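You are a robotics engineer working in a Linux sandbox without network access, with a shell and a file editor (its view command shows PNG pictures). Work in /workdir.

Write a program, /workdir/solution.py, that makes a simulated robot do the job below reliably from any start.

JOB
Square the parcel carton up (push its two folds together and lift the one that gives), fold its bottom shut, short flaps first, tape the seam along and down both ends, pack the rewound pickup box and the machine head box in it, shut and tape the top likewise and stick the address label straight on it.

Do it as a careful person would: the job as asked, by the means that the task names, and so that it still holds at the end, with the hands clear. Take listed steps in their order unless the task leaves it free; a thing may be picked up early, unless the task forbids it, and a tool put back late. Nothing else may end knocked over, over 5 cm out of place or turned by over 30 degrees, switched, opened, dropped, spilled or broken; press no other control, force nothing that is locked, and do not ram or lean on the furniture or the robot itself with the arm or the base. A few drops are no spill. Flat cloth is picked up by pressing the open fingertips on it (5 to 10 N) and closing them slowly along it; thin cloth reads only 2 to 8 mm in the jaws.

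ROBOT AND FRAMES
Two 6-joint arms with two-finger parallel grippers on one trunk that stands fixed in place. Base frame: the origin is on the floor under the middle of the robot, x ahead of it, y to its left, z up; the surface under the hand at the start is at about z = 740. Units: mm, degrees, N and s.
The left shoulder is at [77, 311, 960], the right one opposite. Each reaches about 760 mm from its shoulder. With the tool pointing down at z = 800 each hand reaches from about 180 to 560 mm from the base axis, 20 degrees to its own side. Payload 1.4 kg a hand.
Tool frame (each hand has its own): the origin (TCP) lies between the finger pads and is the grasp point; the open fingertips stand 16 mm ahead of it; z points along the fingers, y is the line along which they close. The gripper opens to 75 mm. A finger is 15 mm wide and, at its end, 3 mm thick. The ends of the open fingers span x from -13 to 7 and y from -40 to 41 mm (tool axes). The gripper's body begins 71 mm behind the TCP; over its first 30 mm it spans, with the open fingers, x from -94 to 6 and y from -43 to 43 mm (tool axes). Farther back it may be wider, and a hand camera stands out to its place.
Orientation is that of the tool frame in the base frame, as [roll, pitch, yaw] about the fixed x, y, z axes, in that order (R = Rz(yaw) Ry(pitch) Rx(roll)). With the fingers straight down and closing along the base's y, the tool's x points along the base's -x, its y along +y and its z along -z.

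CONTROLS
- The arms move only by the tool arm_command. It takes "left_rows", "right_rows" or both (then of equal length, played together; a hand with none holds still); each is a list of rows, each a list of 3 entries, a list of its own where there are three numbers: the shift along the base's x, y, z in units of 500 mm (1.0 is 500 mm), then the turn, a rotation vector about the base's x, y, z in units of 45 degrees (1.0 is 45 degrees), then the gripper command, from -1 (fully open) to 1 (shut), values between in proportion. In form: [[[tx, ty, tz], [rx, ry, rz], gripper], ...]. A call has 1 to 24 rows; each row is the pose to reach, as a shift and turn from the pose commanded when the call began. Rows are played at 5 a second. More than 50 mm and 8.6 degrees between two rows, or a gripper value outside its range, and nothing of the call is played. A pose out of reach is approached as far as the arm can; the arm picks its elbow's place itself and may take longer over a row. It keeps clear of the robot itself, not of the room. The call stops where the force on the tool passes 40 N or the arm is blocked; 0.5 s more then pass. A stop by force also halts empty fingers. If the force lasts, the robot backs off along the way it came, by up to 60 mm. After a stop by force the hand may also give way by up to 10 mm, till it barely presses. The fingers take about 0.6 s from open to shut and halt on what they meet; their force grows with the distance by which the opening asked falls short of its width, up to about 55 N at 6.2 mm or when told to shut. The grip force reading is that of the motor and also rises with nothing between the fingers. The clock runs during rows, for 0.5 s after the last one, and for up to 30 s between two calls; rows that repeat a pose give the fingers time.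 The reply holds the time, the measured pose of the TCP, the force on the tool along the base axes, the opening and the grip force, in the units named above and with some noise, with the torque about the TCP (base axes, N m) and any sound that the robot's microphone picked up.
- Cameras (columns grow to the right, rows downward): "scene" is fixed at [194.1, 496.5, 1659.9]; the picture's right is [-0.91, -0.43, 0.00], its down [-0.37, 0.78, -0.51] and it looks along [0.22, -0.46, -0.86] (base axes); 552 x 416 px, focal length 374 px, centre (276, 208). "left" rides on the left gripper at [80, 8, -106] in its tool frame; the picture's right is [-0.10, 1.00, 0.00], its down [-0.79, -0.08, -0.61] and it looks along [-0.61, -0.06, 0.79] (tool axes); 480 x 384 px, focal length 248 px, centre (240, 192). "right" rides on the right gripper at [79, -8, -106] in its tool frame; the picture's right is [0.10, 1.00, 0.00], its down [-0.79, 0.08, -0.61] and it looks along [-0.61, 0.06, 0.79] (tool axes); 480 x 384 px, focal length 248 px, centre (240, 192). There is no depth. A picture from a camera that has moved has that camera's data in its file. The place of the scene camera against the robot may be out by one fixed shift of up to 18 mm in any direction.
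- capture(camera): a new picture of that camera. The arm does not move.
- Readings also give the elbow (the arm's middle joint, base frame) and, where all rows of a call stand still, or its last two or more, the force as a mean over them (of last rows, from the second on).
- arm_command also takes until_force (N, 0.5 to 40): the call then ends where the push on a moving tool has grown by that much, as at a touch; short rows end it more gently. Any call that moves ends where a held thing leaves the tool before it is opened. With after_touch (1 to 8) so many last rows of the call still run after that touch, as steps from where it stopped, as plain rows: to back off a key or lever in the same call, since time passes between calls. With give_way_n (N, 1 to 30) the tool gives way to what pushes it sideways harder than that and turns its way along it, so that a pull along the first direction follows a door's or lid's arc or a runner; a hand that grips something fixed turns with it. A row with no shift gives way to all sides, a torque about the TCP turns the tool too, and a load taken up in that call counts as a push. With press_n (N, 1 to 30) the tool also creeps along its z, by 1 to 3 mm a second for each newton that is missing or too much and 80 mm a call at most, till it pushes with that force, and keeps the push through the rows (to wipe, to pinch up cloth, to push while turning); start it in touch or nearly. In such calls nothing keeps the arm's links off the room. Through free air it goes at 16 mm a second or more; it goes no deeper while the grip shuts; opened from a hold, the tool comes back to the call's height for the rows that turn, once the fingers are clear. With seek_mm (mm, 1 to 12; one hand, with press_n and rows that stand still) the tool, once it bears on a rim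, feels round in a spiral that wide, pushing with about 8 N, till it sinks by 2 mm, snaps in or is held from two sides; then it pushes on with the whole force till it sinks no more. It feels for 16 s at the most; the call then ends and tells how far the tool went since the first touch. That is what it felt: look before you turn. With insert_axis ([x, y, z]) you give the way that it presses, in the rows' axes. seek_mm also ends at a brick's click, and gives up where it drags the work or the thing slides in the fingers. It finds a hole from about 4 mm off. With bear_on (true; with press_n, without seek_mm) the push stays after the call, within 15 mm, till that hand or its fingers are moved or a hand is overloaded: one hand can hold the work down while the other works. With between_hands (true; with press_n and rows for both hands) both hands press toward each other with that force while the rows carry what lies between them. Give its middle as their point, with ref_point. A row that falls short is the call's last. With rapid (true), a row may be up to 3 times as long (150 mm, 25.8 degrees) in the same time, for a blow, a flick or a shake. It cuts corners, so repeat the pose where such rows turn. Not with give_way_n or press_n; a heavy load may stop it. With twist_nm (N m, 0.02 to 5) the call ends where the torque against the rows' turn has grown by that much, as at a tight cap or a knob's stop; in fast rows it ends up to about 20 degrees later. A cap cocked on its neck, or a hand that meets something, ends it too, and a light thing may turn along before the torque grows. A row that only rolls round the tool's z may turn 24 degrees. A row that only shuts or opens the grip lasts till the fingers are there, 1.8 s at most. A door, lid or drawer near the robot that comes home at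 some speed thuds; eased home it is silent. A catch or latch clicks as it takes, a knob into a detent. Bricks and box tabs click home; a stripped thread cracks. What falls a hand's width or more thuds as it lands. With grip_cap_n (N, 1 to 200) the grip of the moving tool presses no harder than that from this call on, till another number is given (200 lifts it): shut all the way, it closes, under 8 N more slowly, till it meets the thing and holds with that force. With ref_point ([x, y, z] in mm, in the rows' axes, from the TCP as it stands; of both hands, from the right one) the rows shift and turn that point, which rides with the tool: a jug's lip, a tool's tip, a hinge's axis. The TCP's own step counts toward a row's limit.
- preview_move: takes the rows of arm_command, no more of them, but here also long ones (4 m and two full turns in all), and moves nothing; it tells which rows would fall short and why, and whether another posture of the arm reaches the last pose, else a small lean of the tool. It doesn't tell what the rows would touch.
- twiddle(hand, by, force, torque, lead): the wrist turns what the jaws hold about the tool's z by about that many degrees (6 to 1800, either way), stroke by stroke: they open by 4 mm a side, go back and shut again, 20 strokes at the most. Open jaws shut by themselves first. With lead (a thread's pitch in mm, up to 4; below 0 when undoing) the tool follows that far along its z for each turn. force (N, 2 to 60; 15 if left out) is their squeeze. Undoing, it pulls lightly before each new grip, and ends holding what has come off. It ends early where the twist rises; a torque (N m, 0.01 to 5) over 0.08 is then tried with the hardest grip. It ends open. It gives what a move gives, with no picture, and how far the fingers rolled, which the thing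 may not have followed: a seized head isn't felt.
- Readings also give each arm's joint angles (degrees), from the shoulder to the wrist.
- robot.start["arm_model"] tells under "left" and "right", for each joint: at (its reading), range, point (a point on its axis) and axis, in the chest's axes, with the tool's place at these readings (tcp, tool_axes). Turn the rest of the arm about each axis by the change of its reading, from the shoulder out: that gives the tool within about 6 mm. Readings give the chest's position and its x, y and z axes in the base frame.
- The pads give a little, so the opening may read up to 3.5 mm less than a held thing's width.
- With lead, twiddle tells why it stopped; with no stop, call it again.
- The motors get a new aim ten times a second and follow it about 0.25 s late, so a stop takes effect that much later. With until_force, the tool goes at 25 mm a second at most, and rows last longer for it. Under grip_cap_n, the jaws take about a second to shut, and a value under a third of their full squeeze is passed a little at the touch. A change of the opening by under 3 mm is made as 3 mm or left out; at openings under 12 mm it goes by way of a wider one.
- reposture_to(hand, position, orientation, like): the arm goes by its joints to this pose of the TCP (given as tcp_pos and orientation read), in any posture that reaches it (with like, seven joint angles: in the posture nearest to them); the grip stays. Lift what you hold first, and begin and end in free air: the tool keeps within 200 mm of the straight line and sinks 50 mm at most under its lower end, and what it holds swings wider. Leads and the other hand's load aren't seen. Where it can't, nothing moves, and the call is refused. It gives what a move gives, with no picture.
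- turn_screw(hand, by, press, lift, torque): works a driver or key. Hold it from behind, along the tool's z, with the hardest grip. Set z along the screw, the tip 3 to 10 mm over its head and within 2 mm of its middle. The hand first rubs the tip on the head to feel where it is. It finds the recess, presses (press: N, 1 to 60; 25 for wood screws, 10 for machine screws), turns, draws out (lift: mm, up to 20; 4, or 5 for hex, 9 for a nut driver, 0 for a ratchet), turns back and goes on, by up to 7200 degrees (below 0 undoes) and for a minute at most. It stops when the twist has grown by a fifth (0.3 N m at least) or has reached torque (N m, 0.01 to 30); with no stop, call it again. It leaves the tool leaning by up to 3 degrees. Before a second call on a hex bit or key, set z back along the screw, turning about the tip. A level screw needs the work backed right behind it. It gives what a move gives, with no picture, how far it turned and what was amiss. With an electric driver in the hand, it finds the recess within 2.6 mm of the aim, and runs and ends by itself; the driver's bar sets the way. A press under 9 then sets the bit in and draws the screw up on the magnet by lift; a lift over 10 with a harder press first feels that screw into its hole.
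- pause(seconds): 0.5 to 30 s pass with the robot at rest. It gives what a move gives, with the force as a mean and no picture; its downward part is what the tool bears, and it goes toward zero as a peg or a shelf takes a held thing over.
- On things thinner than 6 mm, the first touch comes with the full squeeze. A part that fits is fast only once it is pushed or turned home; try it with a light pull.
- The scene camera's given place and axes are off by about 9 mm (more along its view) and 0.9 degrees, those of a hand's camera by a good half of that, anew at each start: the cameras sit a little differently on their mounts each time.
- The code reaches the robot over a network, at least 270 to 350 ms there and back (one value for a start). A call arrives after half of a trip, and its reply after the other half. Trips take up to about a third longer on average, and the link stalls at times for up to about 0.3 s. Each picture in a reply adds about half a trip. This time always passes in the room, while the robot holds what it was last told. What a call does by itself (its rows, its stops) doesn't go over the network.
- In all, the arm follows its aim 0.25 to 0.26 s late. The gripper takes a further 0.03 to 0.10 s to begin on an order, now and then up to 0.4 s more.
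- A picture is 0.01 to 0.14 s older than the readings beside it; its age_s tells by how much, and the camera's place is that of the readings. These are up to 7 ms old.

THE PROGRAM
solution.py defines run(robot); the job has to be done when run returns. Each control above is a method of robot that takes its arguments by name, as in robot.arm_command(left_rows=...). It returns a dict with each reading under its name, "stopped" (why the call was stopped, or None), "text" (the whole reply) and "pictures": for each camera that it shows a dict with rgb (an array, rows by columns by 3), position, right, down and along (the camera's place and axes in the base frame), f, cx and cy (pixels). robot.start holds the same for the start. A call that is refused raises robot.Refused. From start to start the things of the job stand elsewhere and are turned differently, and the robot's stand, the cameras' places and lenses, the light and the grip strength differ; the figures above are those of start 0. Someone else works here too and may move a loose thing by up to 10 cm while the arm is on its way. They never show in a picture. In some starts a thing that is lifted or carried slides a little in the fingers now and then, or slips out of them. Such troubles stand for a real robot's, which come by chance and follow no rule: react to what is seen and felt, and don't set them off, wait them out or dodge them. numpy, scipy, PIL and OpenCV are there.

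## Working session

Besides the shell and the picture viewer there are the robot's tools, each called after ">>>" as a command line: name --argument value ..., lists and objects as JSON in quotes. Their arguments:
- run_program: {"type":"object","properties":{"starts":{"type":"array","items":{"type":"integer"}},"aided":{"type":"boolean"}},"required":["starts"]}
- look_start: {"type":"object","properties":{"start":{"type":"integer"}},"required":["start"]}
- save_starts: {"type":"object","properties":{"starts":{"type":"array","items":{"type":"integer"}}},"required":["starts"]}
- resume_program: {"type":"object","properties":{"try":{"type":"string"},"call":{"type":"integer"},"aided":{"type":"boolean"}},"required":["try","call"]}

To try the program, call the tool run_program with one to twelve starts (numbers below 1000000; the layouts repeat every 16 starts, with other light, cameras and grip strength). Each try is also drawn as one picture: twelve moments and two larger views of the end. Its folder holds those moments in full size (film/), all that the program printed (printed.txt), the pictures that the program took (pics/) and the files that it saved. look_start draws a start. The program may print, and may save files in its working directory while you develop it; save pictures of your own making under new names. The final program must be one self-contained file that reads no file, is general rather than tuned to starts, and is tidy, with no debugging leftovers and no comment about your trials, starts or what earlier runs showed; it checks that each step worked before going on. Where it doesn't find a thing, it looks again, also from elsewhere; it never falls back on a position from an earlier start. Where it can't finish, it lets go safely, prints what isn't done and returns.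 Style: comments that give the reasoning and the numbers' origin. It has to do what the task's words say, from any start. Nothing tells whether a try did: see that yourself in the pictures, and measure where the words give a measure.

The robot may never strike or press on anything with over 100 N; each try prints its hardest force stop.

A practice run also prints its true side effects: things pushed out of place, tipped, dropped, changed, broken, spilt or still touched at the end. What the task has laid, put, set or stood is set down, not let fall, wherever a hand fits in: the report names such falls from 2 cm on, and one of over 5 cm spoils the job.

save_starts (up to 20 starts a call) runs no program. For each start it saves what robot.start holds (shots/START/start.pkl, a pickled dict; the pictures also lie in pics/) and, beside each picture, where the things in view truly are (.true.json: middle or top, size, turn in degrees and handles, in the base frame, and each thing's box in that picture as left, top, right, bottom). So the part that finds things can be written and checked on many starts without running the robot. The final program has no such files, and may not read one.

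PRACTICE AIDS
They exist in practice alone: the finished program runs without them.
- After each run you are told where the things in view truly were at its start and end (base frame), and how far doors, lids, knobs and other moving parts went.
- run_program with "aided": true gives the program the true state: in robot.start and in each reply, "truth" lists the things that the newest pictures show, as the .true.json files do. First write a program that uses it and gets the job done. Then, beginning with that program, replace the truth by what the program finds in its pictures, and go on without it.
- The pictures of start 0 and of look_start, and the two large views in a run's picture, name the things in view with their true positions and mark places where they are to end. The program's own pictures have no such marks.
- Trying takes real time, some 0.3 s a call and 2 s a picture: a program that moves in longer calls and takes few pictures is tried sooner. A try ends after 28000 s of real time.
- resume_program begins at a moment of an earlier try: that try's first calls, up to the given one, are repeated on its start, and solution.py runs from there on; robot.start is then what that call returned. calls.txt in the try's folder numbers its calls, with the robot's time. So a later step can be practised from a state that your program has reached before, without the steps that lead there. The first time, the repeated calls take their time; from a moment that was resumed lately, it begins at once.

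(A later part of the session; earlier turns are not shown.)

```bash
cd /workdir; cat > tools.py <<'E'
import numpy as np, cv2, json
from PIL import Image
def load(path):
    j=json.load(open(path[:-4]+'.json'))
    j['rgb']=np.array(Image.open(path).convert('RGB'))
    return j
def proj(c,P):
    P=np.asarray(P,float); d=P-np.array(c['position'])
    z=d@np.array(c['along'])
    return np.stack([c['cx']+c['f']*(d@np.array(c['right']))/z, c['cy']+c['f']*(d@np.array(c['down']))/z],-1)
def crop(path,box,s,out):
    im=Image.open(path).convert('RGB').crop(box)
    im=im.resize((int(im.width*s),int(im.height*s)),Image.LANCZOS); im.save(out); return im
def montage(paths,cols,out,s=1.0):
    ims=[Image.open(p).convert('RGB') if isinstance(p,str) else p for p in paths]
    ims=[i.resize((int(i.width*s),int(i.height*s)),Image.LANCZOS) for i in ims]
    w=max(i.width for i in ims);h=max(i.height for i in ims)
    rows=(len(ims)+cols-1)//cols
    W=Image.new('RGB',(w*cols,h*rows))
    for k,i in enumerate(ims): W.paste(i,((k%cols)*w,(k//cols)*h))
    W.save(out)
E
python3 -c "
from tools import *
a=crop('shots/7/pics/000_scene.png',(295,70,552,295),4,'v/a.png')
b=[crop('shots/6/pics/000_scene.png',(320,290,480,390),5,'v/c.png'),crop('shots/15/pics/000_scene.png',(370,0,530,125),4,'v/c.png'),crop('shots/14/pics/000_scene.png',(430,260,552,400),4,'v/c.png'),crop('shots/5/pics/000_scene.png',(310,0,450,100),5,'v/c.png')]
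montage(b,2,'v/b.png')
"
```

```text
(no output)
```

View /workdir/v/a.png

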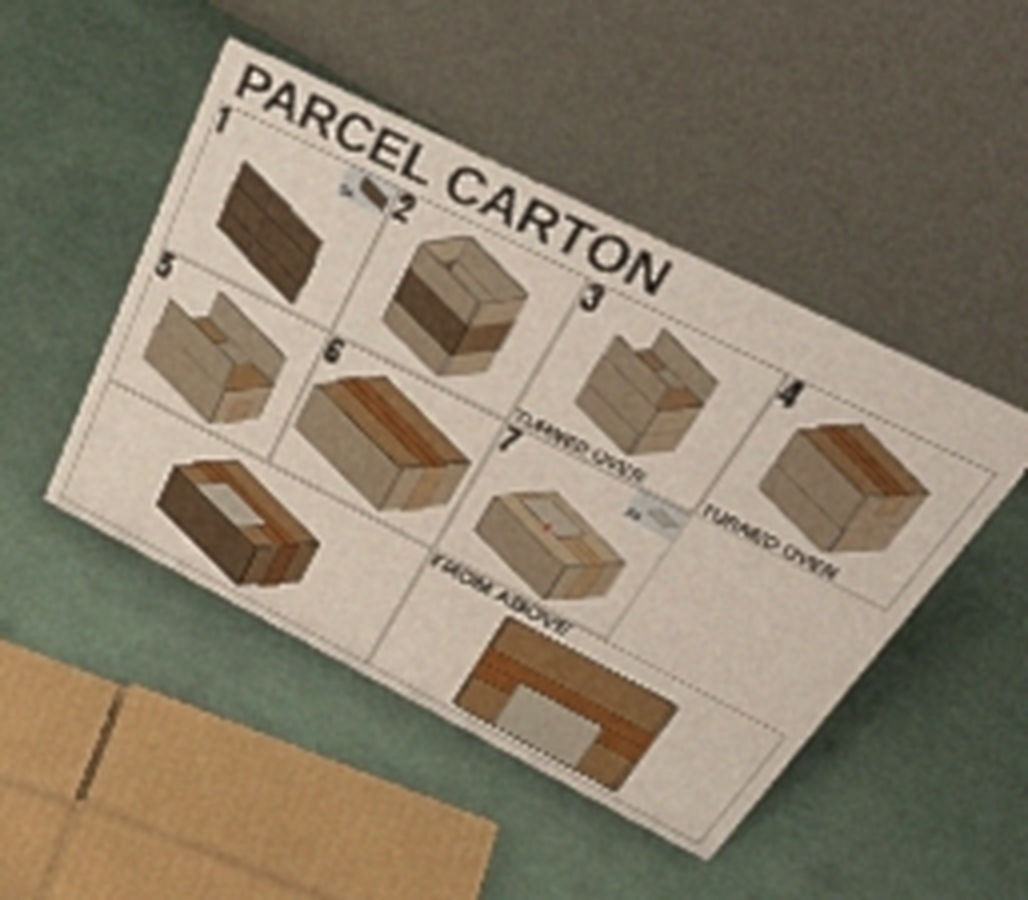

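View /workdir/v/b.png

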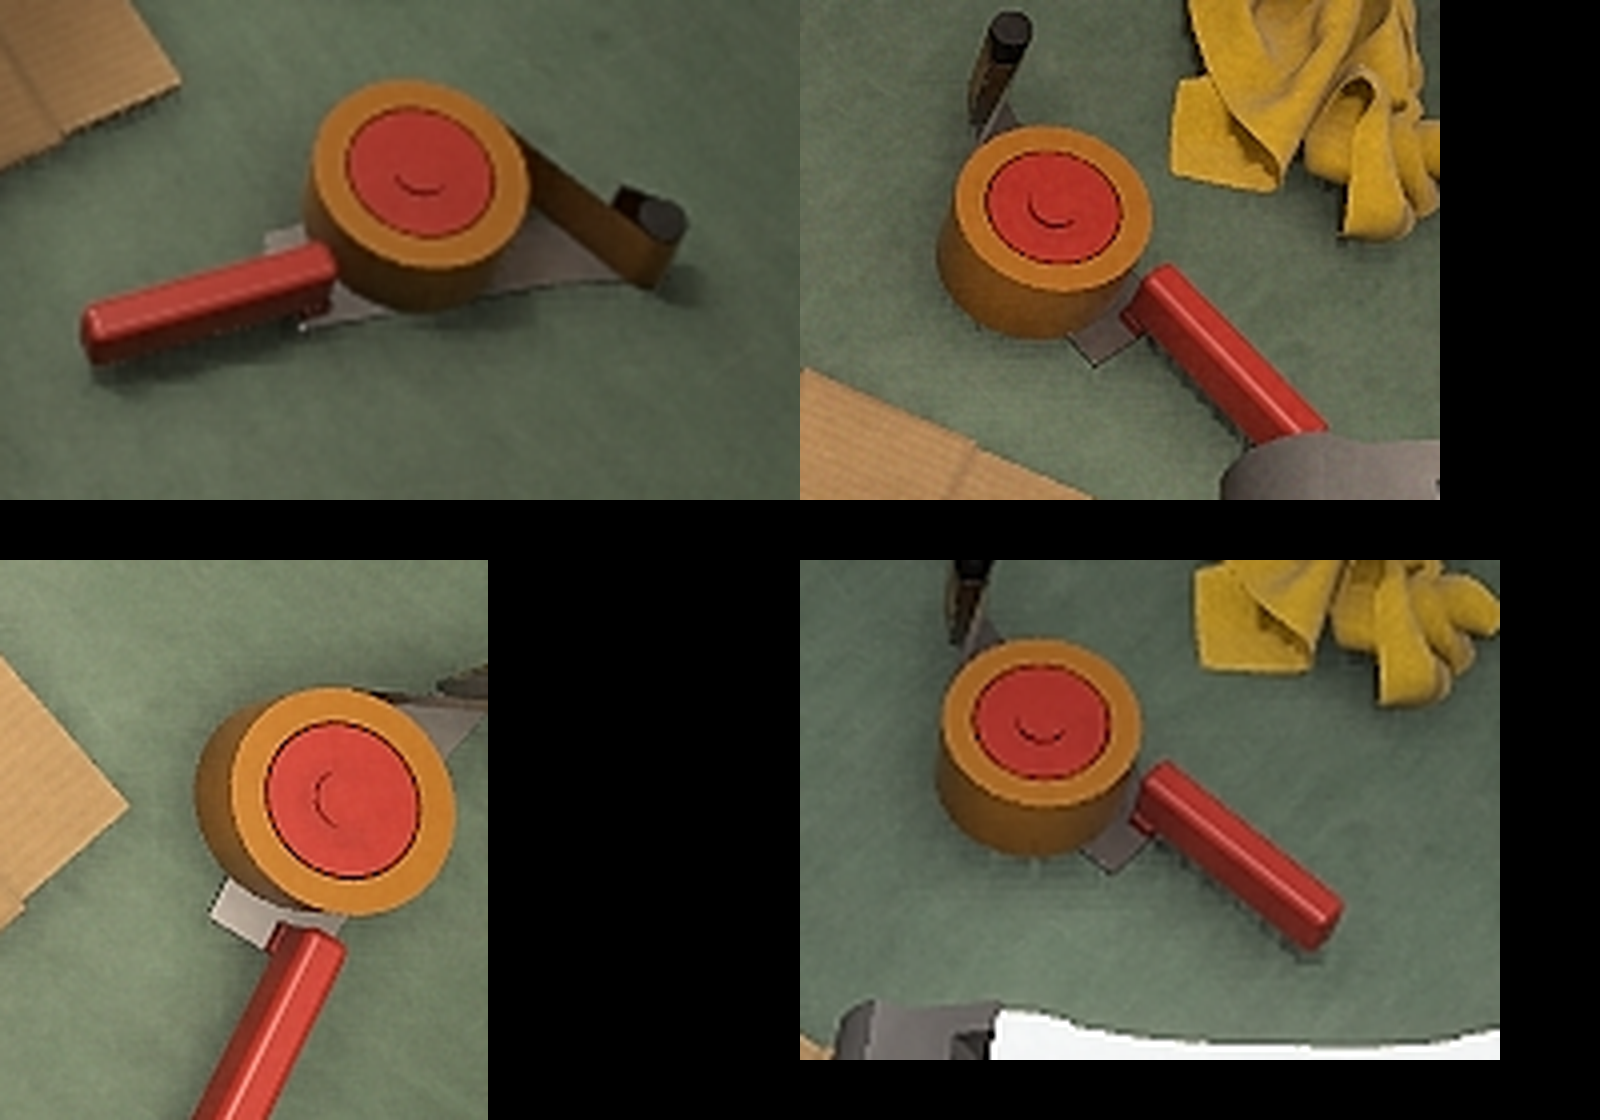

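```bash
cd /workdir; cat > solution.py <<'E'
import numpy as np, os, time, json
from scipy.spatial.transform import Rotation as Rot
def run(robot):
    print(os.getcwd(), os.listdir('.'), os.path.exists('/workdir/tools.py'))
    s=robot.start
    print([k for k in s])
    t=time.time()
    # right hand toward the gun
    rows=[[[k*10/500,-k*35/500,0],[0,0,0],-1] for k in range(1,11)]
    r=robot.preview_move(right_rows=rows); print(r['text'], [k for k in r], time.time()-t)
    r=robot.arm_command(right_rows=rows); print(r['text'], list(r['pictures']), [k for k in r], time.time()-t)
    r=robot.capture(camera='right'); print(r['text'], list(r['pictures']), time.time()-t)
    print(json.dumps(r.get('truth')))
    r=robot.pause(seconds=1); print(r['text'], list(r['pictures']), time.time()-t)
    print(len(r.get('truth',[])))
    rows=[[[0,0,-k*10/500],[0,0,0],1] for k in range(1,6)]
    r=robot.arm_command(right_rows=rows); print(r['right_tcp_pos'], list(r['pictures']), time.time()-t)
    r=robot.capture(camera='right')
    r=robot.capture(camera='scene'); print(time.time()-t)
E
```

```text
(no output)
```

>>> run_program --starts '[3]' --aided true

```text
start 3: the program ran to its end; ended at 9 s after 7 calls; force stops 0; side effects: none; picture: runs/002_start3/film.png
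truly, at the start (base frame, mm): parcel carton middle [375.0, -42.0, 742.0], turned -99.0 degrees; rewound pickup box middle [441.0, 300.0, 772.0], turned 10.0 degrees; parcel carton inside top [331.0, -35.0, 818.0], turned -99.0 degrees; machine head box middle [458.0, 211.0, 769.0], turned 10.0 degrees; address label middle [602.0, 283.0, 827.0], turned -80.0 degrees; parcel carton front bottom flap middle [288.0, -28.0, 742.0], turned to 0.0 degrees (shut 90.0, open 0.0); parcel carton left bottom flap middle [297.0, 6.0, 748.0], turned to 0.0 degrees (shut 90.0, open 0.0); parcel carton left wall middle [381.0, -7.0, 748.0], turned to 2.0 degrees (shut 90.0, open 0.0); parcel carton back bottom flap middle [264.0, -176.0, 751.0], turned to 0.0 degrees (shut 90.0, open 0.0); parcel carton back wall middle [352.0, -190.0, 751.0], turned to 178.0 degrees (shut 90.0, open 0.0); parcel carton front top flap middle [463.0, -56.0, 742.0], turned to 0.0 degrees (shut 90.0, open 0.0); parcel carton left top flap middle [465.0, -20.0, 748.0], turned to 0.0 degrees (shut 90.0, open 0.0); parcel carton back top flap middle [439.0, -204.0, 751.0], turned to 0.0 degrees (shut 90.0, open 0.0); olive work board middle [536.0, 271.0, 746.0], turned -80.0 degrees; label feeder middle [628.0, 288.0, 789.0], turned -80.0 degrees; red tape gun middle [434.0, -450.0, 769.0], turned -22.0 degrees
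truly, at the end (base frame, mm): parcel carton middle [375.0, -42.0, 742.0], turned -99.0 degrees; rewound pickup box middle [441.0, 300.0, 772.0], turned 10.0 degrees; parcel carton inside top [331.0, -35.0, 818.0], turned -99.0 degrees; machine head box middle [458.0, 211.0, 769.0], turned 10.0 degrees; address label middle [602.0, 283.0, 827.0], turned -80.0 degrees; red tape gun middle [434.0, -450.0, 769.0], turned -22.0 degrees; parcel carton right top flap middle [430.0, -238.0, 744.0], turned to -0.0 degrees (shut 90.0, open 0.0); parcel carton right wall middle [346.0, -225.0, 744.0], turned to 2.0 degrees (shut 90.0, open 0.0); parcel carton back top flap middle [439.0, -204.0, 751.0], turned to 0.0 degrees (shut 90.0, open 0.0); olive work board middle [536.0, 271.0, 746.0], turned -80.0 degrees; parcel carton back wall middle [352.0, -190.0, 751.0], turned to 178.0 degrees (shut 90.0, open 0.0); parcel carton left bottom flap middle [297.0, 6.0, 748.0], turned to 0.0 degrees (shut 90.0, open 0.0); parcel carton left wall middle [381.0, -7.0, 748.0], turned to 2.0 degrees (shut 90.0, open 0.0); polishing cloth middle [447.0, -730.0, 758.0], its own corners [[380.0, -666.0, 741.0], [352.0, -746.0, 763.0], [502.0, -726.0, 741.0], [471.0, -624.0, 741.0]], 25% lying open; parcel carton front bottom flap middle [288.0, -28.0, 742.0], turned to 0.0 degrees (shut 90.0, open 0.0); parcel carton back bottom flap middle [264.0, -176.0, 751.0], turned to 0.0 degrees (shut 90.0, open 0.0)
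truly, parts that move: parcel carton front bottom flap turns from 90 (shut) to 0 (open) degrees: 0 at the start, 0 to 0 on the way, 0 at the end; parcel carton left bottom flap turns from 90 (shut) to 0 (open) degrees: 0 at the start, 0 to 0 on the way, 0 at the end; parcel carton left wall turns from 90 (shut) to 0 (open) degrees: 2 at the start, 2 to 2 on the way, 2 at the end; parcel carton back bottom flap turns from 90 (shut) to 0 (open) degrees: 0 at the start, 0 to 0 on the way, 0 at the end; parcel carton back wall turns from 90 (shut) to 0 (open) degrees: 178 at the start, 178 to 178 on the way, 178 at the end; parcel carton front top flap turns from 90 (shut) to 0 (open) degrees: 0 at the start, 0 to 0 on the way, 0 at the end; parcel carton left top flap turns from 90 (shut) to 0 (open) degrees: 0 at the start, 0 to 0 on the way, 0 at the end; parcel carton back top flap turns from 90 (shut) to 0 (open) degrees: 0 at the start, 0 to 0 on the way, 0 at the end
.0], "handles": [[264.0, -13.0, 749.0]], "moves": "turns", "axis": [-0.16, -0.99, 0.03], "pivot": [335.0, 0.0, 748.0], "now": 0.0, "shut_open": [90.0, 0.0]}, {"name": "parcel carton right wall", "centre": [346.0, -225.0, 744.0], "moves": "turns", "axis": [-0.99, 0.16, 0.0], "pivot": [358.0, -150.0, 743.0], "now": 2.0, "shut_open": [90.0, 0.0]}, {"name": "parcel carton back top flap", "centre": [439.0, -204.0, 751.0], "handles": [[469.0, -208.0, 751.0]], "moves": "turns", "axis": [0.16, 0.99, 0.0], "pivot": [402.0, -198.0, 751.0], "now": 0.0, "shut_open": [90.0, 0.0]}, {"name": "parcel carton left wall", "centre": [381.0, -7.0, 748.0], "moves": "turns", "axis": [-0.99, 0.16, 0.0], "pivot": [369.0, -81.0, 749.0], "now": 2.0, "shut_open": [90.0, 0.0]}, {"name": "parcel carton back wall", "centre": [352.0, -190.0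, 751.0], "moves": "turns", "axis": [-0.99, 0.16, 0.0], "pivot": [334.0, -298.0, 749.0], "now": 178.0, "shut_open": [90.0, 0.0]}, {"name": "parcel carton front bottom flap", "centre": [288.0, -28.0, 742.0], "handles": [[264.0, 12.0, 742.0]], "moves": "turns", "axis": [0.16, 0.99, 0.0], "pivot": [325.0, -34.0, 742.0], "now": 0.0, "shut_open": [90.0, 0.0]}, {"name": "polishing cloth", "centre": [447.0, -730.0, 758.0], "corners": [[352.0, -746.0, 763.0], [505.0, -805.0, 767.0], [549.0, -719.0, 758.0], [471.0, -624.0, 741.0]], "top_z": 802.0, "own_corners": [[380.0, -666.0, 741.0], [352.0, -746.0, 763.0], [502.0, -726.0, 741.0], [471.0, -624.0, 741.0]], "lies_open": 0.25}, {"name": "label feeder", "centre": [628.0, 288.0, 789.0], "size": [120.0, 118.0, 75.0], "yaw": -80.0, "tilt": 0, "foot_top_z": [752.0, 827.0]}]
time: 5.5
left_tcp_pos: [327.9, 223.3, 969.5]
left_orientation: [179.6, 0.4, -179.9]
left_contact_force: [0.7, 0.2, -0.1]
left_mean force: [0.07, -0.2, -0.03]
left_torque: [0.02, -0.03, 0.01]
left_opening: 75.0
left_gripper_force: 0.0
left_joint angles: [14.0, 10.5, 0.0, 95.5, 73.8, 90.5, 14.2]
left_elbow: [126.0, 283.0, 1220.0]
right_tcp_pos: [421.0, -440.8, 965.8]
right_orientation: [-179.0, 0.6, -179.9]
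right_contact_force: [-1.8, 1.0, -0.9]
right_mean force: [-1.75, 0.72, -0.57]
right_torque: [-0.07, -0.01, -0.03]
right_opening: 75.0
right_gripper_force: 0.0
right_joint angles: [-18.9, 36.0, 0.0, 60.3, 82.9, 90.7, -19.0]
right_elbow: [226.0, -357.0, 1174.1]
chest position: [-0.0, -0.1, 960.1]
chest axes: [[1.0, 0.0, 0.0], [0.0, 1.0, 0.0], [0.0, 0.0, 1.0]] [] 10.382428646087646
16
[420.9, -440.4, 920.6] [] 14.288890361785889
17.48905658721924
```

```bash
cd /workdir; ls -R runs/002_start3 | head -50; cut -c1-300 runs/002_start3/printed.txt | head -60; cat runs/002_start3/calls.txt | cut -c1-200; ps aux | head -20
```

```text
runs/002_start3:
calls.txt
film
film.png
pics
printed.txt
solution.py

runs/002_start3/film:
00_0s.png
01_0s.png
02_5s.png
03_5s.png
04_5s.png
05_5s.png
06_8s.png
07_8s.png
08_8s.png
09_8s.png
10_9s.png
11_9s.png

runs/002_start3/pics:
000_left.json
000_left.png
000_right.json
000_right.png
000_scene.json
000_scene.png
003_right.json
003_right.png
007_right.json
007_right.png
008_scene.json
008_scene.png
/workdir/runs/002_start3 ['.link', 'solution.py', 'printed.txt', 'pics'] True
['stopped', 'text', 'time', 'left_tcp_pos', 'left_orientation', 'left_contact_force', 'left_torque', 'left_opening', 'left_gripper_force', 'left_joint angles', 'left_elbow', 'right_tcp_pos', 'right_orientation', 'right_contact_force', 'right_torque', 'right_opening', 'right_gripper_force', 'right_jo
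every row is in reach ['stopped', 'text', 'every row is in reach', 'truth', 'pictures'] 0.5930228233337402
time: 3.1
left_tcp_pos: [327.9, 223.2, 969.5]
left_orientation: [179.6, 0.4, -179.9]
left_contact_force: [-0.6, -0.2, -0.1]
left_torque: [-0.03, 0.0, 0.02]
left_opening: 75.0
left_gripper_force: 0.0
left_joint angles: [14.1, 10.5, 0.0, 95.5, 73.8, 90.5, 14.2]
left_elbow: [126.0, 283.0, 1220.0]
right_tcp_pos: [420.9, -441.2, 965.6]
right_orientation: [-179.1, 0.5, -179.9]
right_contact_force: [-4.1, 2.7, -1.5]
right_torque: [-0.07, 0.04, -0.07]
right_opening: 75.0
right_gripper_force: 0.1
right_joint angles: [-18.9, 36.0, 0.0, 60.3, 82.9, 90.7, -19.0]
right_elbow: [226.0, -357.0, 1174.1]
right joints allow a turn about the tool's z of: [140.0, -100.0]
chest position: [-0.0, -0.1, 960.1]
chest axes: [[1.0, 0.0, 0.0], [0.0, 1.0, 0.0], [0.0, 0.0, 1.0]] [] ['stopped', 'text', 'time', 'left_tcp_pos', 'left_orientation', 'left_contact_force', 'left_torque', 'left_opening', 'left_gripper_force', 'left_joint angles', 'left_elbow', 'right_tcp_pos', 'right_orientation', 'right_contact_force'
taken ['right'] 7.087463140487671
[{"name": "parcel carton", "centre": [375.0, -42.0, 742.0], "size": [220.0, 101.0, 4.0], "yaw": -99.0, "tilt": 0, "foot_top_z": [740.0, 743.0]}, {"name": "rewound pickup box", "centre": [441.0, 300.0, 772.0], "size": [110.0, 52.0, 40.0], "yaw": 10.0, "tilt": 0, "foot_top_z": [752.0, 792.0]}, {"name"
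time: 5.5
left_tcp_pos: [327.9, 223.3, 969.5]
left_orientation: [179.6, 0.4, -179.9]
left_contact_force: [0.7, 0.2, -0.1]
left_mean force: [0.07, -0.2, -0.03]
left_torque: [0.02, -0.03, 0.01]
left_opening: 75.0
left_gripper_force: 0.0
left_joint angles: [14.0, 10.5, 0.0, 95.5, 73.8, 90.5, 14.2]
left_elbow: [126.0, 283.0, 1220.0]
right_tcp_pos: [421.0, -440.8, 965.8]
right_orientation: [-179.0, 0.6, -179.9]
right_contact_force: [-1.8, 1.0, -0.9]
right_mean force: [-1.75, 0.72, -0.57]
right_torque: [-0.07, -0.01, -0.03]
right_opening: 75.0
right_gripper_force: 0.0
right_joint angles: [-18.9, 36.0, 0.0, 60.3, 82.9, 90.7, -19.0]
right_elbow: [226.0, -357.0, 1174.1]
chest position: [-0.0, -0.1, 960.1]
chest axes: [[1.0, 0.0, 0.0], [0.0, 1.0, 0.0], [0.0, 0.0, 1.0]] [] 10.382428646087646
16
[420.9, -440.4, 920.6] [] 14.288890361785889
17.48905658721924
1 0.2 s preview_move
2 3.1 s arm_command
3 3.4 s capture
4 5.5 s pause
5 7.3 s arm_command
6 7.7 s capture
7 8.2 s capture
USER       PID %CPU %MEM    VSZ   RSS TTY      STAT START   TIME COMMAND
root         1  0.4  0.3  65672 13192 ?        S<Ll 04:55   0:02 /process_api --firecracker-init --addr 0.0.0.0:2024 --max-ws-buffer-size 32768 --block-local-connections --log-vsock-port 5002 --control-vsock-port 5001 --listen-vsock-port 2024 --tcp-readiness-only --auth-required
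root         2  0.0  0.0      0     0 ?        S    04:55   0:00 [kthreadd]
root         3  0.0  0.0      0     0 ?        S    04:55   0:00 [pool_workqueue_release]
root         4  0.0  0.0      0     0 ?        I<   04:55   0:00 [kworker/R-rcu_gp]
root         5  0.0  0.0      0     0 ?        I<   04:55   0:00 [kworker/R-sync_wq]
root         6  0.0  0.0      0     0 ?        I<   04:55   0:00 [kworker/R-kvfree_rcu_reclaim]
root         7  0.0  0.0      0     0 ?        I<   04:55   0:00 [kworker/R-slub_flushwq]
root         8  0.0  0.0      0     0 ?        I<   04:55   0:00 [kworker/R-netns]
root         9  0.0  0.0      0     0 ?        I    04:55   0:00 [kworker/0:0-cgroup_pidlist_destroy]
root        10  0.0  0.0      0     0 ?        I<   04:55   0:00 [kworker/0:0H-kblockd]
root        12  0.0  0.0      0     0 ?        I    04:55   0:00 [kworker/u8:0-ext4-rsv-conversion]
root        13  0.0  0.0      0     0 ?        I<   04:55   0:00 [kworker/R-mm_percpu_wq]
root        14  0.0  0.0      0     0 ?        S    04:55   0:00 [ksoftirqd/0]
root        15  0.0  0.0      0     0 ?        I    04:55   0:00 [rcu_preempt]
root        16  0.0  0.0      0     0 ?        S    04:55   0:00 [rcu_exp_par_gp_kthread_worker/0]
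root        17  0.0  0.0      0     0 ?        S    04:55   0:00 [rcu_exp_gp_kthread_worker]
root        18  0.0  0.0      0     0 ?        S    04:55   0:00 [migration/0]
root        19  0.0  0.0      0     0 ?        I<   04:55   0:00 [kworker/R-vmap_drain]
root        20  0.0  0.0      0     0 ?        I<   04:55   0:00 [kworker/R-vmap_drain_helpers]
```

View /workdir/runs/002_start3/film.png

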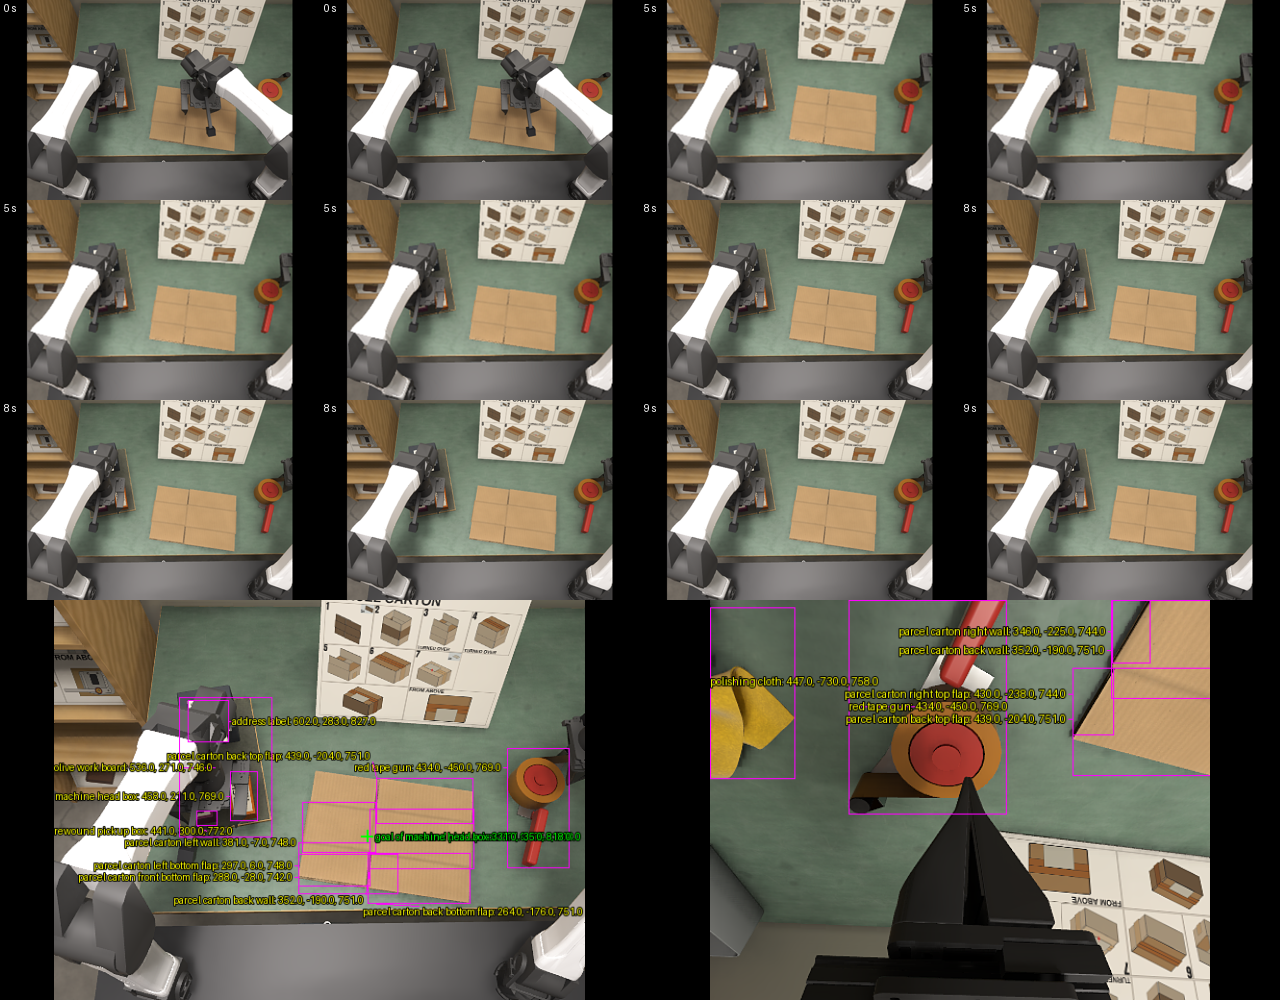

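```bash
cd /workdir
cat > lib.py <<'E'
import numpy as np, pickle, os, json, time
from scipy.spatial.transform import Rotation as Rot
np.set_printoptions(precision=1, suppress=True, linewidth=200)
def V(*a): return np.array(a,float)
def unit(v): v=np.asarray(v,float); return v/np.linalg.norm(v)
def rot(axis,deg): return Rot.from_rotvec(unit(axis)*np.radians(deg)).as_matrix()
def Rz(d): return rot([0,0,1],d)
def rv(R): return np.degrees(Rot.from_matrix(R).as_rotvec())
def frame(z,x):
    z=unit(z); x=np.asarray(x,float); x=unit(x-z*(x@z)); return np.stack([x,np.cross(z,x),z],1)
DOWN=frame([0,0,-1],[-1,0,0])
class Kin:
    def __init__(s,m,chest=(0,0,960)):
        k=[0,1,3,4,5,6]; c=np.array(chest,float)
        s.q0=np.array(m['at'])[k]; s.lim=np.array(m['range'])[k]
        s.pt=np.array(m['point'])[k]+c; s.ax=np.array([unit(m['axis'][i]) for i in k])
        s.p0=np.array(m['tcp'])+c; s.R0=Rot.from_matrix(np.array(m['tool_axes'])).as_matrix()
    def fk(s,q):
        R=np.eye(3); t=np.zeros(3); P=[];A=[]
        for i in range(6):
            P.append(R@s.pt[i]+t); A.append(R@s.ax[i])
            a=s.ax[i]; th=np.radians(q[i]-s.q0[i]); K=np.array([[0,-a[2],a[1]],[a[2],0,-a[0]],[-a[1],a[0],0]])
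            Ri=np.eye(3)+np.sin(th)*K+(1-np.cos(th))*K@K
            t=t+R@(s.pt[i]-Ri@s.pt[i]); R=R@Ri
        return R@s.p0+t,R@s.R0,np.array(P),np.array(A)
    def ik(s,p,R,q=None,n=40):
        q=np.array(s.q0 if q is None else q,float)
        for it in range(n):
            pp,RR,P,A=s.fk(q)
            e=np.r_[p-pp,200*Rot.from_matrix(R@RR.T).as_rotvec()]
            if np.linalg.norm(e)<0.3: break
            J=np.r_[np.cross(A,pp-P).T,200*A.T]
            d=np.degrees(J.T@np.linalg.solve(J@J.T+25*np.eye(6),e))
            q=q+d*min(1,25/np.abs(d).max())
        ok=np.linalg.norm(e)<1
        return q,(np.minimum(q-s.lim[:,0],s.lim[:,1]-q).min() if ok else -99)
class Bot:
    def __init__(s,robot):
        s.robot=robot; s.n=0; s.r=robot.start; s.cmd={}; s.g={}; s.truth={}; s.mem={}
        s.take(robot.start)
        if 'arm_model' in robot.start: s.kin={h:Kin(robot.start['arm_model'][h]) for h in ('left','right')}
        for h in ('left','right'): s.sync(h); s.g[h]=-1
    def take(s,r):
        if 'left_tcp_pos' in r: s.r=r
        for t in r.get('truth',[]) or []: s.truth[t['name']]=t
    def call(s,name,**k):
        s.n+=1; r=getattr(s.robot,name)(**k); s.take(r); return r
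    def pose(s,h): return np.array(s.r[h+'_tcp_pos']),Rot.from_euler('xyz',s.r[h+'_orientation'],degrees=True).as_matrix()
    def q(s,h): return np.array(s.r[h+'_joint angles'])[[0,1,3,4,5,6]]
    def F(s,h): return np.array(s.r.get(h+'_mean force',s.r[h+'_contact_force']))
    def sync(s,h): s.cmd[h]=s.pose(h)
    def cap(s,c): return s.call('capture',camera=c)['pictures'][c]
    def play(s,paths,quiet=False,**k):
        """paths: hand -> list of (p,R,g)"""
        n=max(len(v) for v in paths.values())
        paths={h:v+[v[-1]]*(n-len(v)) for h,v in paths.items()}
        for i in range(0,n,24):
            a={}
            for h,v in paths.items():
                p0,R0=s.cmd[h]
                a[h+'_rows']=[[((p-p0)/500).tolist(),(rv(R@R0.T)/45).tolist(),float(g)] for p,R,g in v[i:i+24]]
            r=s.call('arm_command',**a,**k)
            for h,v in paths.items():
                p,R,g=v[i:i+24][-1]; s.cmd[h]=(p,R); s.g[h]=g
            if r['stopped']:
                for h in paths: s.sync(h)
                print('  STOP',r['stopped'])
                break
        if not quiet:
            for h in paths: s.show(h)
        return r
    def show(s,h):
        p,R=s.pose(h); pc,Rc=s.cmd[h]
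        print(f"#{s.n} t{s.r['time']:.0f} {h[0]} p",p,'err',p-pc,rv(R@Rc.T),'F',s.F(h),'op',s.r[h+'_opening'],'q',np.round(s.q(h)).astype(int))
    def seg(s,a,b,v=40,w=8,n=None):
        (p0,R0,g0),(p1,R1,g1)=a,b; r=rv(R1@R0.T)
        n=n or max(1,int(np.ceil(max(np.linalg.norm(p1-p0)/v,np.linalg.norm(r)/w))))
        return [(p0+(p1-p0)*k/n,Rot.from_rotvec(np.radians(r)*k/n).as_matrix()@R0,g1) for k in range(1,n+1)]
    def path(s,h,way,v=40,w=8):
        cur=(*s.cmd[h],s.g[h]); out=[]
        for x in way:
            x=tuple(x)+(None,)*(3-len(x))
            x=tuple(c if y is None else y for c,y in zip(cur,x)); x=(np.array(x[0],float),x[1],x[2])
            out+=s.seg(cur,x,v,w); cur=x
        return out
    def go(s,h,p=None,R=None,g=None,v=40,w=8,**k): return s.play({h:s.path(h,[(p,R,g)],v,w)},**k)
    def via(s,h,way,v=40,w=8,**k): return s.play({h:s.path(h,way,v,w)},**k)
    def both(s,l,r,v=40,w=8,**k): return s.play({'left':s.path('left',l,v,w),'right':s.path('right',r,v,w)},**k)
    def rel(s,h,d,**k): return s.go(h,s.cmd[h][0]+np.array(d,float),**k)
    def save(s,tag):
        d=dict(s.__dict__); d.pop('robot'); d['r']={k:v for k,v in s.r.items() if k!='pictures'}
        pickle.dump(d,open(f'state_{tag}.pkl','wb')); print('== saved',tag,'call',s.n)
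    @staticmethod
    def load(robot,path):
        s=Bot.__new__(Bot); s.__dict__=pickle.load(open(path,'rb')); s.robot=robot; s.take(robot.start); return s
    def ang(s):
        print('   ',' '.join(f"{n[14:].replace(' bottom flap','B').replace(' top flap','T').replace(' wall','W')}={t['now']:.0f}" for n,t in sorted(s.truth.items()) if n.startswith('parcel carton ') and 'now' in t), s.truth.get('parcel carton',{}).get('centre'),s.truth.get('parcel carton',{}).get('yaw'),s.truth.get('parcel carton',{}).get('tilt'))
def lookat(cam,target,up):
    """tool pose that puts the hand camera at cam looking at target, picture's top toward up"""
    a=unit(np.array(target,float)-cam); u=np.array(up,float); d=-unit(u-a*(u@a))
    Rc=np.stack([np.cross(d,a),d,a],1); Rt=np.array([[0,1,0],[-.79,0,-.61],[-.61,0,.79]]).T; Rt=Rot.from_matrix(Rt).as_matrix()
    R=Rc@Rt.T; return np.array(cam,float)-R@V(80,0,-106),R
E
cat > t.py <<'E'
from lib import *
d=pickle.load(open('shots/3/start.pkl','rb'))
K={h:Kin(d['arm_model'][h]) for h in ('left','right')}
print(K['right'].R0, K['right'].fk([-18.9,36,60.3,82.9,90.7,-19])[:2])
for h in K:
  q=[0,0,90,0,90,0]
  p,R,P,A=K[h].fk(q); print(h,p,R,P,A,sep='\n')
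E
python3 t.py
```

```text
[[-1. -0. -0.]
 [-0.  1. -0.]
 [ 0. -0. -1.]] (array([ 420.9, -440.8,  965.7]), array([[-1., -0., -0.],
       [-0.,  1., -0.],
       [ 0., -0., -1.]]))
left
[ 565.3  300.  1239.9]
[[-0.  0.  1.]
 [ 0.  1. -0.]
 [-1.  0. -0.]]
[[  60.   300.   919.1]
 [  80.   300.   960. ]
 [  80.   299.9 1224. ]
 [ 325.1  300.  1283.9]
 [ 399.   299.9 1323.4]
 [ 434.3  300.  1283.9]]
[[ 0.  0. -1.]
 [ 0.  1.  0.]
 [ 0.  1. -0.]
 [ 0.  1.  0.]
 [ 0. -0.  1.]
 [-1.  0.  0.]]
right
[ 565.2 -300.  1240.1]
[[-0. -0.  1.]
 [-0.  1.  0.]
 [-1. -0. -0.]]
[[  60.  -300.   919.1]
 [  80.  -300.   960. ]
 [  79.9 -300.  1224. ]
 [ 325.  -300.  1284. ]
 [ 398.9 -300.  1323.5]
 [ 434.3 -299.9 1284. ]]
[[ 0.  0.  1.]
 [ 0.  1.  0.]
 [ 0.  1.  0.]
 [ 0.  1.  0.]
 [-0.  0. -1.]
 [ 1.  0. -0.]]
```

```bash
cd /workdir; cat >> lib.py <<'E'
def best_look(b,h,cam,target,pref=None):
    out=[]
    a=unit(np.array(target,float)-cam); e1=unit(np.cross(a,[.1,.2,1])); e2=np.cross(a,e1)
    for t in range(0,360,15):
        p,R=lookat(np.array(cam,float),target,e1*np.cos(np.radians(t))+e2*np.sin(np.radians(t)))
        q,m=b.kin[h].ik(p,R,b.q(h))
        low=min(p[2]-16,(p+R@V(-94,43,-71))[2],(p+R@V(-94,-43,-71))[2])
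        if m>2: out.append((min(m,10)+min(low-800,60)*.3-.02*np.abs(q-b.q(h)).sum(),p,R,q,low))
    return max(out,key=lambda x:x[0]) if out else None
def jmove(b,h,p,R,g=None,q=None,**k):
    K=b.kin[h]; q0,_=K.ik(*b.cmd[h],b.q(h))
    q1=K.ik(p,R,q0)[0] if q is None else q
    way=[K.fk(q0+(q1-q0)*t)[:2]+(g,) for t in np.linspace(0,1,2+int(np.abs(q1-q0).max()/7))[1:]]
    return b.via(h,way,**k)
E
cat > solution.py <<'E'
import sys; sys.path.insert(0,'/workdir')
from lib import *
def run(robot):
    b=Bot(robot)
    nose=V(560,-535,770)
    for cam,t in [(V(460,-470,1080),V(460,-470,740)),(nose+V(0,0,170),nose),(nose+V(-30,-130,110),nose),(nose+V(-20,130,120),nose),(nose+V(70,60,130),nose),(V(350,-430,960),V(350,-430,740)),(V(480,-90,1040),V(690,-90,880))]:
        x=best_look(b,'right',cam,t)
        if x is None: print('none',cam); continue
        print(x[4])
        if x[4]<805: continue
        jmove(b,'right',x[1],x[2],q=x[3]); b.cap('right')
    L=V(590,281,827)
    for cam,t in [(V(540,270,1080),V(540,270,780)),(L+V(-170,-30,120),L),(L+V(-60,140,110),L),(L+V(-20,0,170),L)]:
        x=best_look(b,'left',cam,t)
        if x is None: print('none',cam); continue
        print(x[4])
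        if x[4]<845: continue
        jmove(b,'left',x[1],x[2],q=x[3]); b.cap('left')
E
```

```text
(no output)
```

>>> run_program --starts '[3]' --aided true

```text
start 3: the program ran to its end; ended at 28 s after 12 calls; force stops 0; side effects: none; picture: runs/003_start3/film.png
truly, at the start (base frame, mm): parcel carton middle [375.0, -42.0, 742.0], turned -99.0 degrees; rewound pickup box middle [441.0, 300.0, 772.0], turned 10.0 degrees; parcel carton inside top [331.0, -35.0, 818.0], turned -99.0 degrees; machine head box middle [458.0, 211.0, 769.0], turned 10.0 degrees; address label middle [602.0, 283.0, 827.0], turned -80.0 degrees; parcel carton front bottom flap middle [288.0, -28.0, 742.0], turned to 0.0 degrees (shut 90.0, open 0.0); parcel carton left bottom flap middle [297.0, 6.0, 748.0], turned to 0.0 degrees (shut 90.0, open 0.0); parcel carton left wall middle [381.0, -7.0, 748.0], turned to 2.0 degrees (shut 90.0, open 0.0); parcel carton back bottom flap middle [264.0, -176.0, 751.0], turned to 0.0 degrees (shut 90.0, open 0.0); parcel carton back wall middle [352.0, -190.0, 751.0], turned to 178.0 degrees (shut 90.0, open 0.0); parcel carton front top flap middle [463.0, -56.0, 742.0], turned to 0.0 degrees (shut 90.0, open 0.0); parcel carton left top flap middle [465.0, -20.0, 748.0], turned to 0.0 degrees (shut 90.0, open 0.0); parcel carton back top flap middle [439.0, -204.0, 751.0], turned to 0.0 degrees (shut 90.0, open 0.0); olive work board middle [536.0, 271.0, 746.0], turned -80.0 degrees; label feeder middle [628.0, 288.0, 789.0], turned -80.0 degrees; red tape gun middle [434.0, -450.0, 769.0], turned -22.0 degrees
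truly, at the end (base frame, mm): rewound pickup box middle [441.0, 300.0, 772.0], turned 10.0 degrees; parcel carton inside top [331.0, -35.0, 818.0], turned -99.0 degrees; machine head box middle [458.0, 211.0, 769.0], turned 10.0 degrees; address label middle [602.0, 283.0, 827.0], turned -80.0 degrees; label feeder middle [628.0, 288.0, 789.0], turned -80.0 degrees; olive work board middle [536.0, 271.0, 746.0], turned -80.0 degrees; carton leaflet middle [738.0, -174.0, 873.0], turned -94.0 degrees; parcel carton front top flap middle [463.0, -56.0, 742.0], turned to 0.0 degrees (shut 90.0, open 0.0); parcel carton left top flap middle [465.0, -20.0, 748.0], turned to 0.0 degrees (shut 90.0, open 0.0); parcel carton back top flap middle [439.0, -204.0, 751.0], turned to 0.0 degrees (shut 90.0, open 0.0); parcel carton left wall middle [381.0, -7.0, 748.0], turned to 2.0 degrees (shut 90.0, open 0.0); parcel carton back wall middle [352.0, -190.0, 751.0], turned to 178.0 degrees (shut 90.0, open 0.0); parcel carton left bottom flap middle [297.0, 6.0, 748.0], turned to 0.0 degrees (shut 90.0, open 0.0); parcel carton front bottom flap middle [288.0, -28.0, 742.0], turned to 0.0 degrees (shut 90.0, open 0.0); parcel carton back bottom flap middle [264.0, -176.0, 751.0], turned to 0.0 degrees (shut 90.0, open 0.0); red tape gun middle [434.0, -450.0, 769.0], turned -22.0 degrees
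truly, parts that move: parcel carton front bottom flap turns from 90 (shut) to 0 (open) degrees: 0 at the start, 0 to 0 on the way, 0 at the end; parcel carton left bottom flap turns from 90 (shut) to 0 (open) degrees: 0 at the start, 0 to 0 on the way, 0 at the end; parcel carton left wall turns from 90 (shut) to 0 (open) degrees: 2 at the start, 2 to 2 on the way, 2 at the end; parcel carton back bottom flap turns from 90 (shut) to 0 (open) degrees: 0 at the start, 0 to 0 on the way, 0 at the end; parcel carton back wall turns from 90 (shut) to 0 (open) degrees: 178 at the start, 178 to 178 on the way, 178 at the end; parcel carton front top flap turns from 90 (shut) to 0 (open) degrees: 0 at the start, 0 to 0 on the way, 0 at the end; parcel carton left top flap turns from 90 (shut) to 0 (open) degrees: 0 at the start, 0 to 0 on the way, 0 at the end; parcel carton back top flap turns from 90 (shut) to 0 (open) degrees: 0 at the start, 0 to 0 on the way, 0 at the end
931.2074540155876
#1 t5 r p [ 462.  -467.9  948.2] err [1.  1.  0.8] [-0.2  0.2  0.4] F [ 2.5 -3.1  1.2] op 75.0 q [-41  34  82  64  52  90]
791.2074540155876
none [ 530. -665.  880.]
783.594745940161
none [ 630. -475.  900.]
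811.2074540155876
#3 t9 r p [ 352.2 -429.1  830.1] err [ 1.8 -0.5  2.8] [ 0.2 -0.1 -0.1] F [-1.   2.1  1.8] op 75.0 q [-45  43  98  63  59  50]
942.7262127228585
#5 t14 r p [582.3 -91.5 960.4] err [-2.7 -2.6  1.7] [ 0.2 -0.1  0.1] F [9.8 2.  1.9] op 75.0 q [12 49 48 53 69 52]
931.2074540155876
#7 t20 l p [539.8 266.4 946.8] err [-0.7 -2.2 -0.4] [ 0.4 -0.  -0.2] F [ 1.9  0.4 -0.3] op 75.0 q [-12  40  71  64  53  98]
854.8197244188547
#9 t24 l p [526.3 266.7 869.3] err [-1.  -1.8 -1.5] [-0.1  0.5 -0.1] F [ 2.7  1.7 -2.6] op 75.0 q [-12  31 114  -4  53  65]
842.4416073773089
849.1548006202352
#11 t27 l p [585.5 277.8 867.1] err [-0.3 -1.8  2. ] [ 0.5 -0.6 -0.1] F [-3.2 -1.8  0.3] op 75.0 q [-13  57  61  55  51  90]
```

```bash
cd /workdir; python3 -c "
from tools import *
import glob
f=sorted(glob.glob('runs/003_start3/pics/*.png'))[3:]; print(f)
montage(f,3,'v/a.png',1.35)
"
```

```text
['runs/003_start3/pics/003_right.png', 'runs/003_start3/pics/005_right.png', 'runs/003_start3/pics/008_right.png', 'runs/003_start3/pics/011_left.png', 'runs/003_start3/pics/013_left.png', 'runs/003_start3/pics/016_left.png']
```

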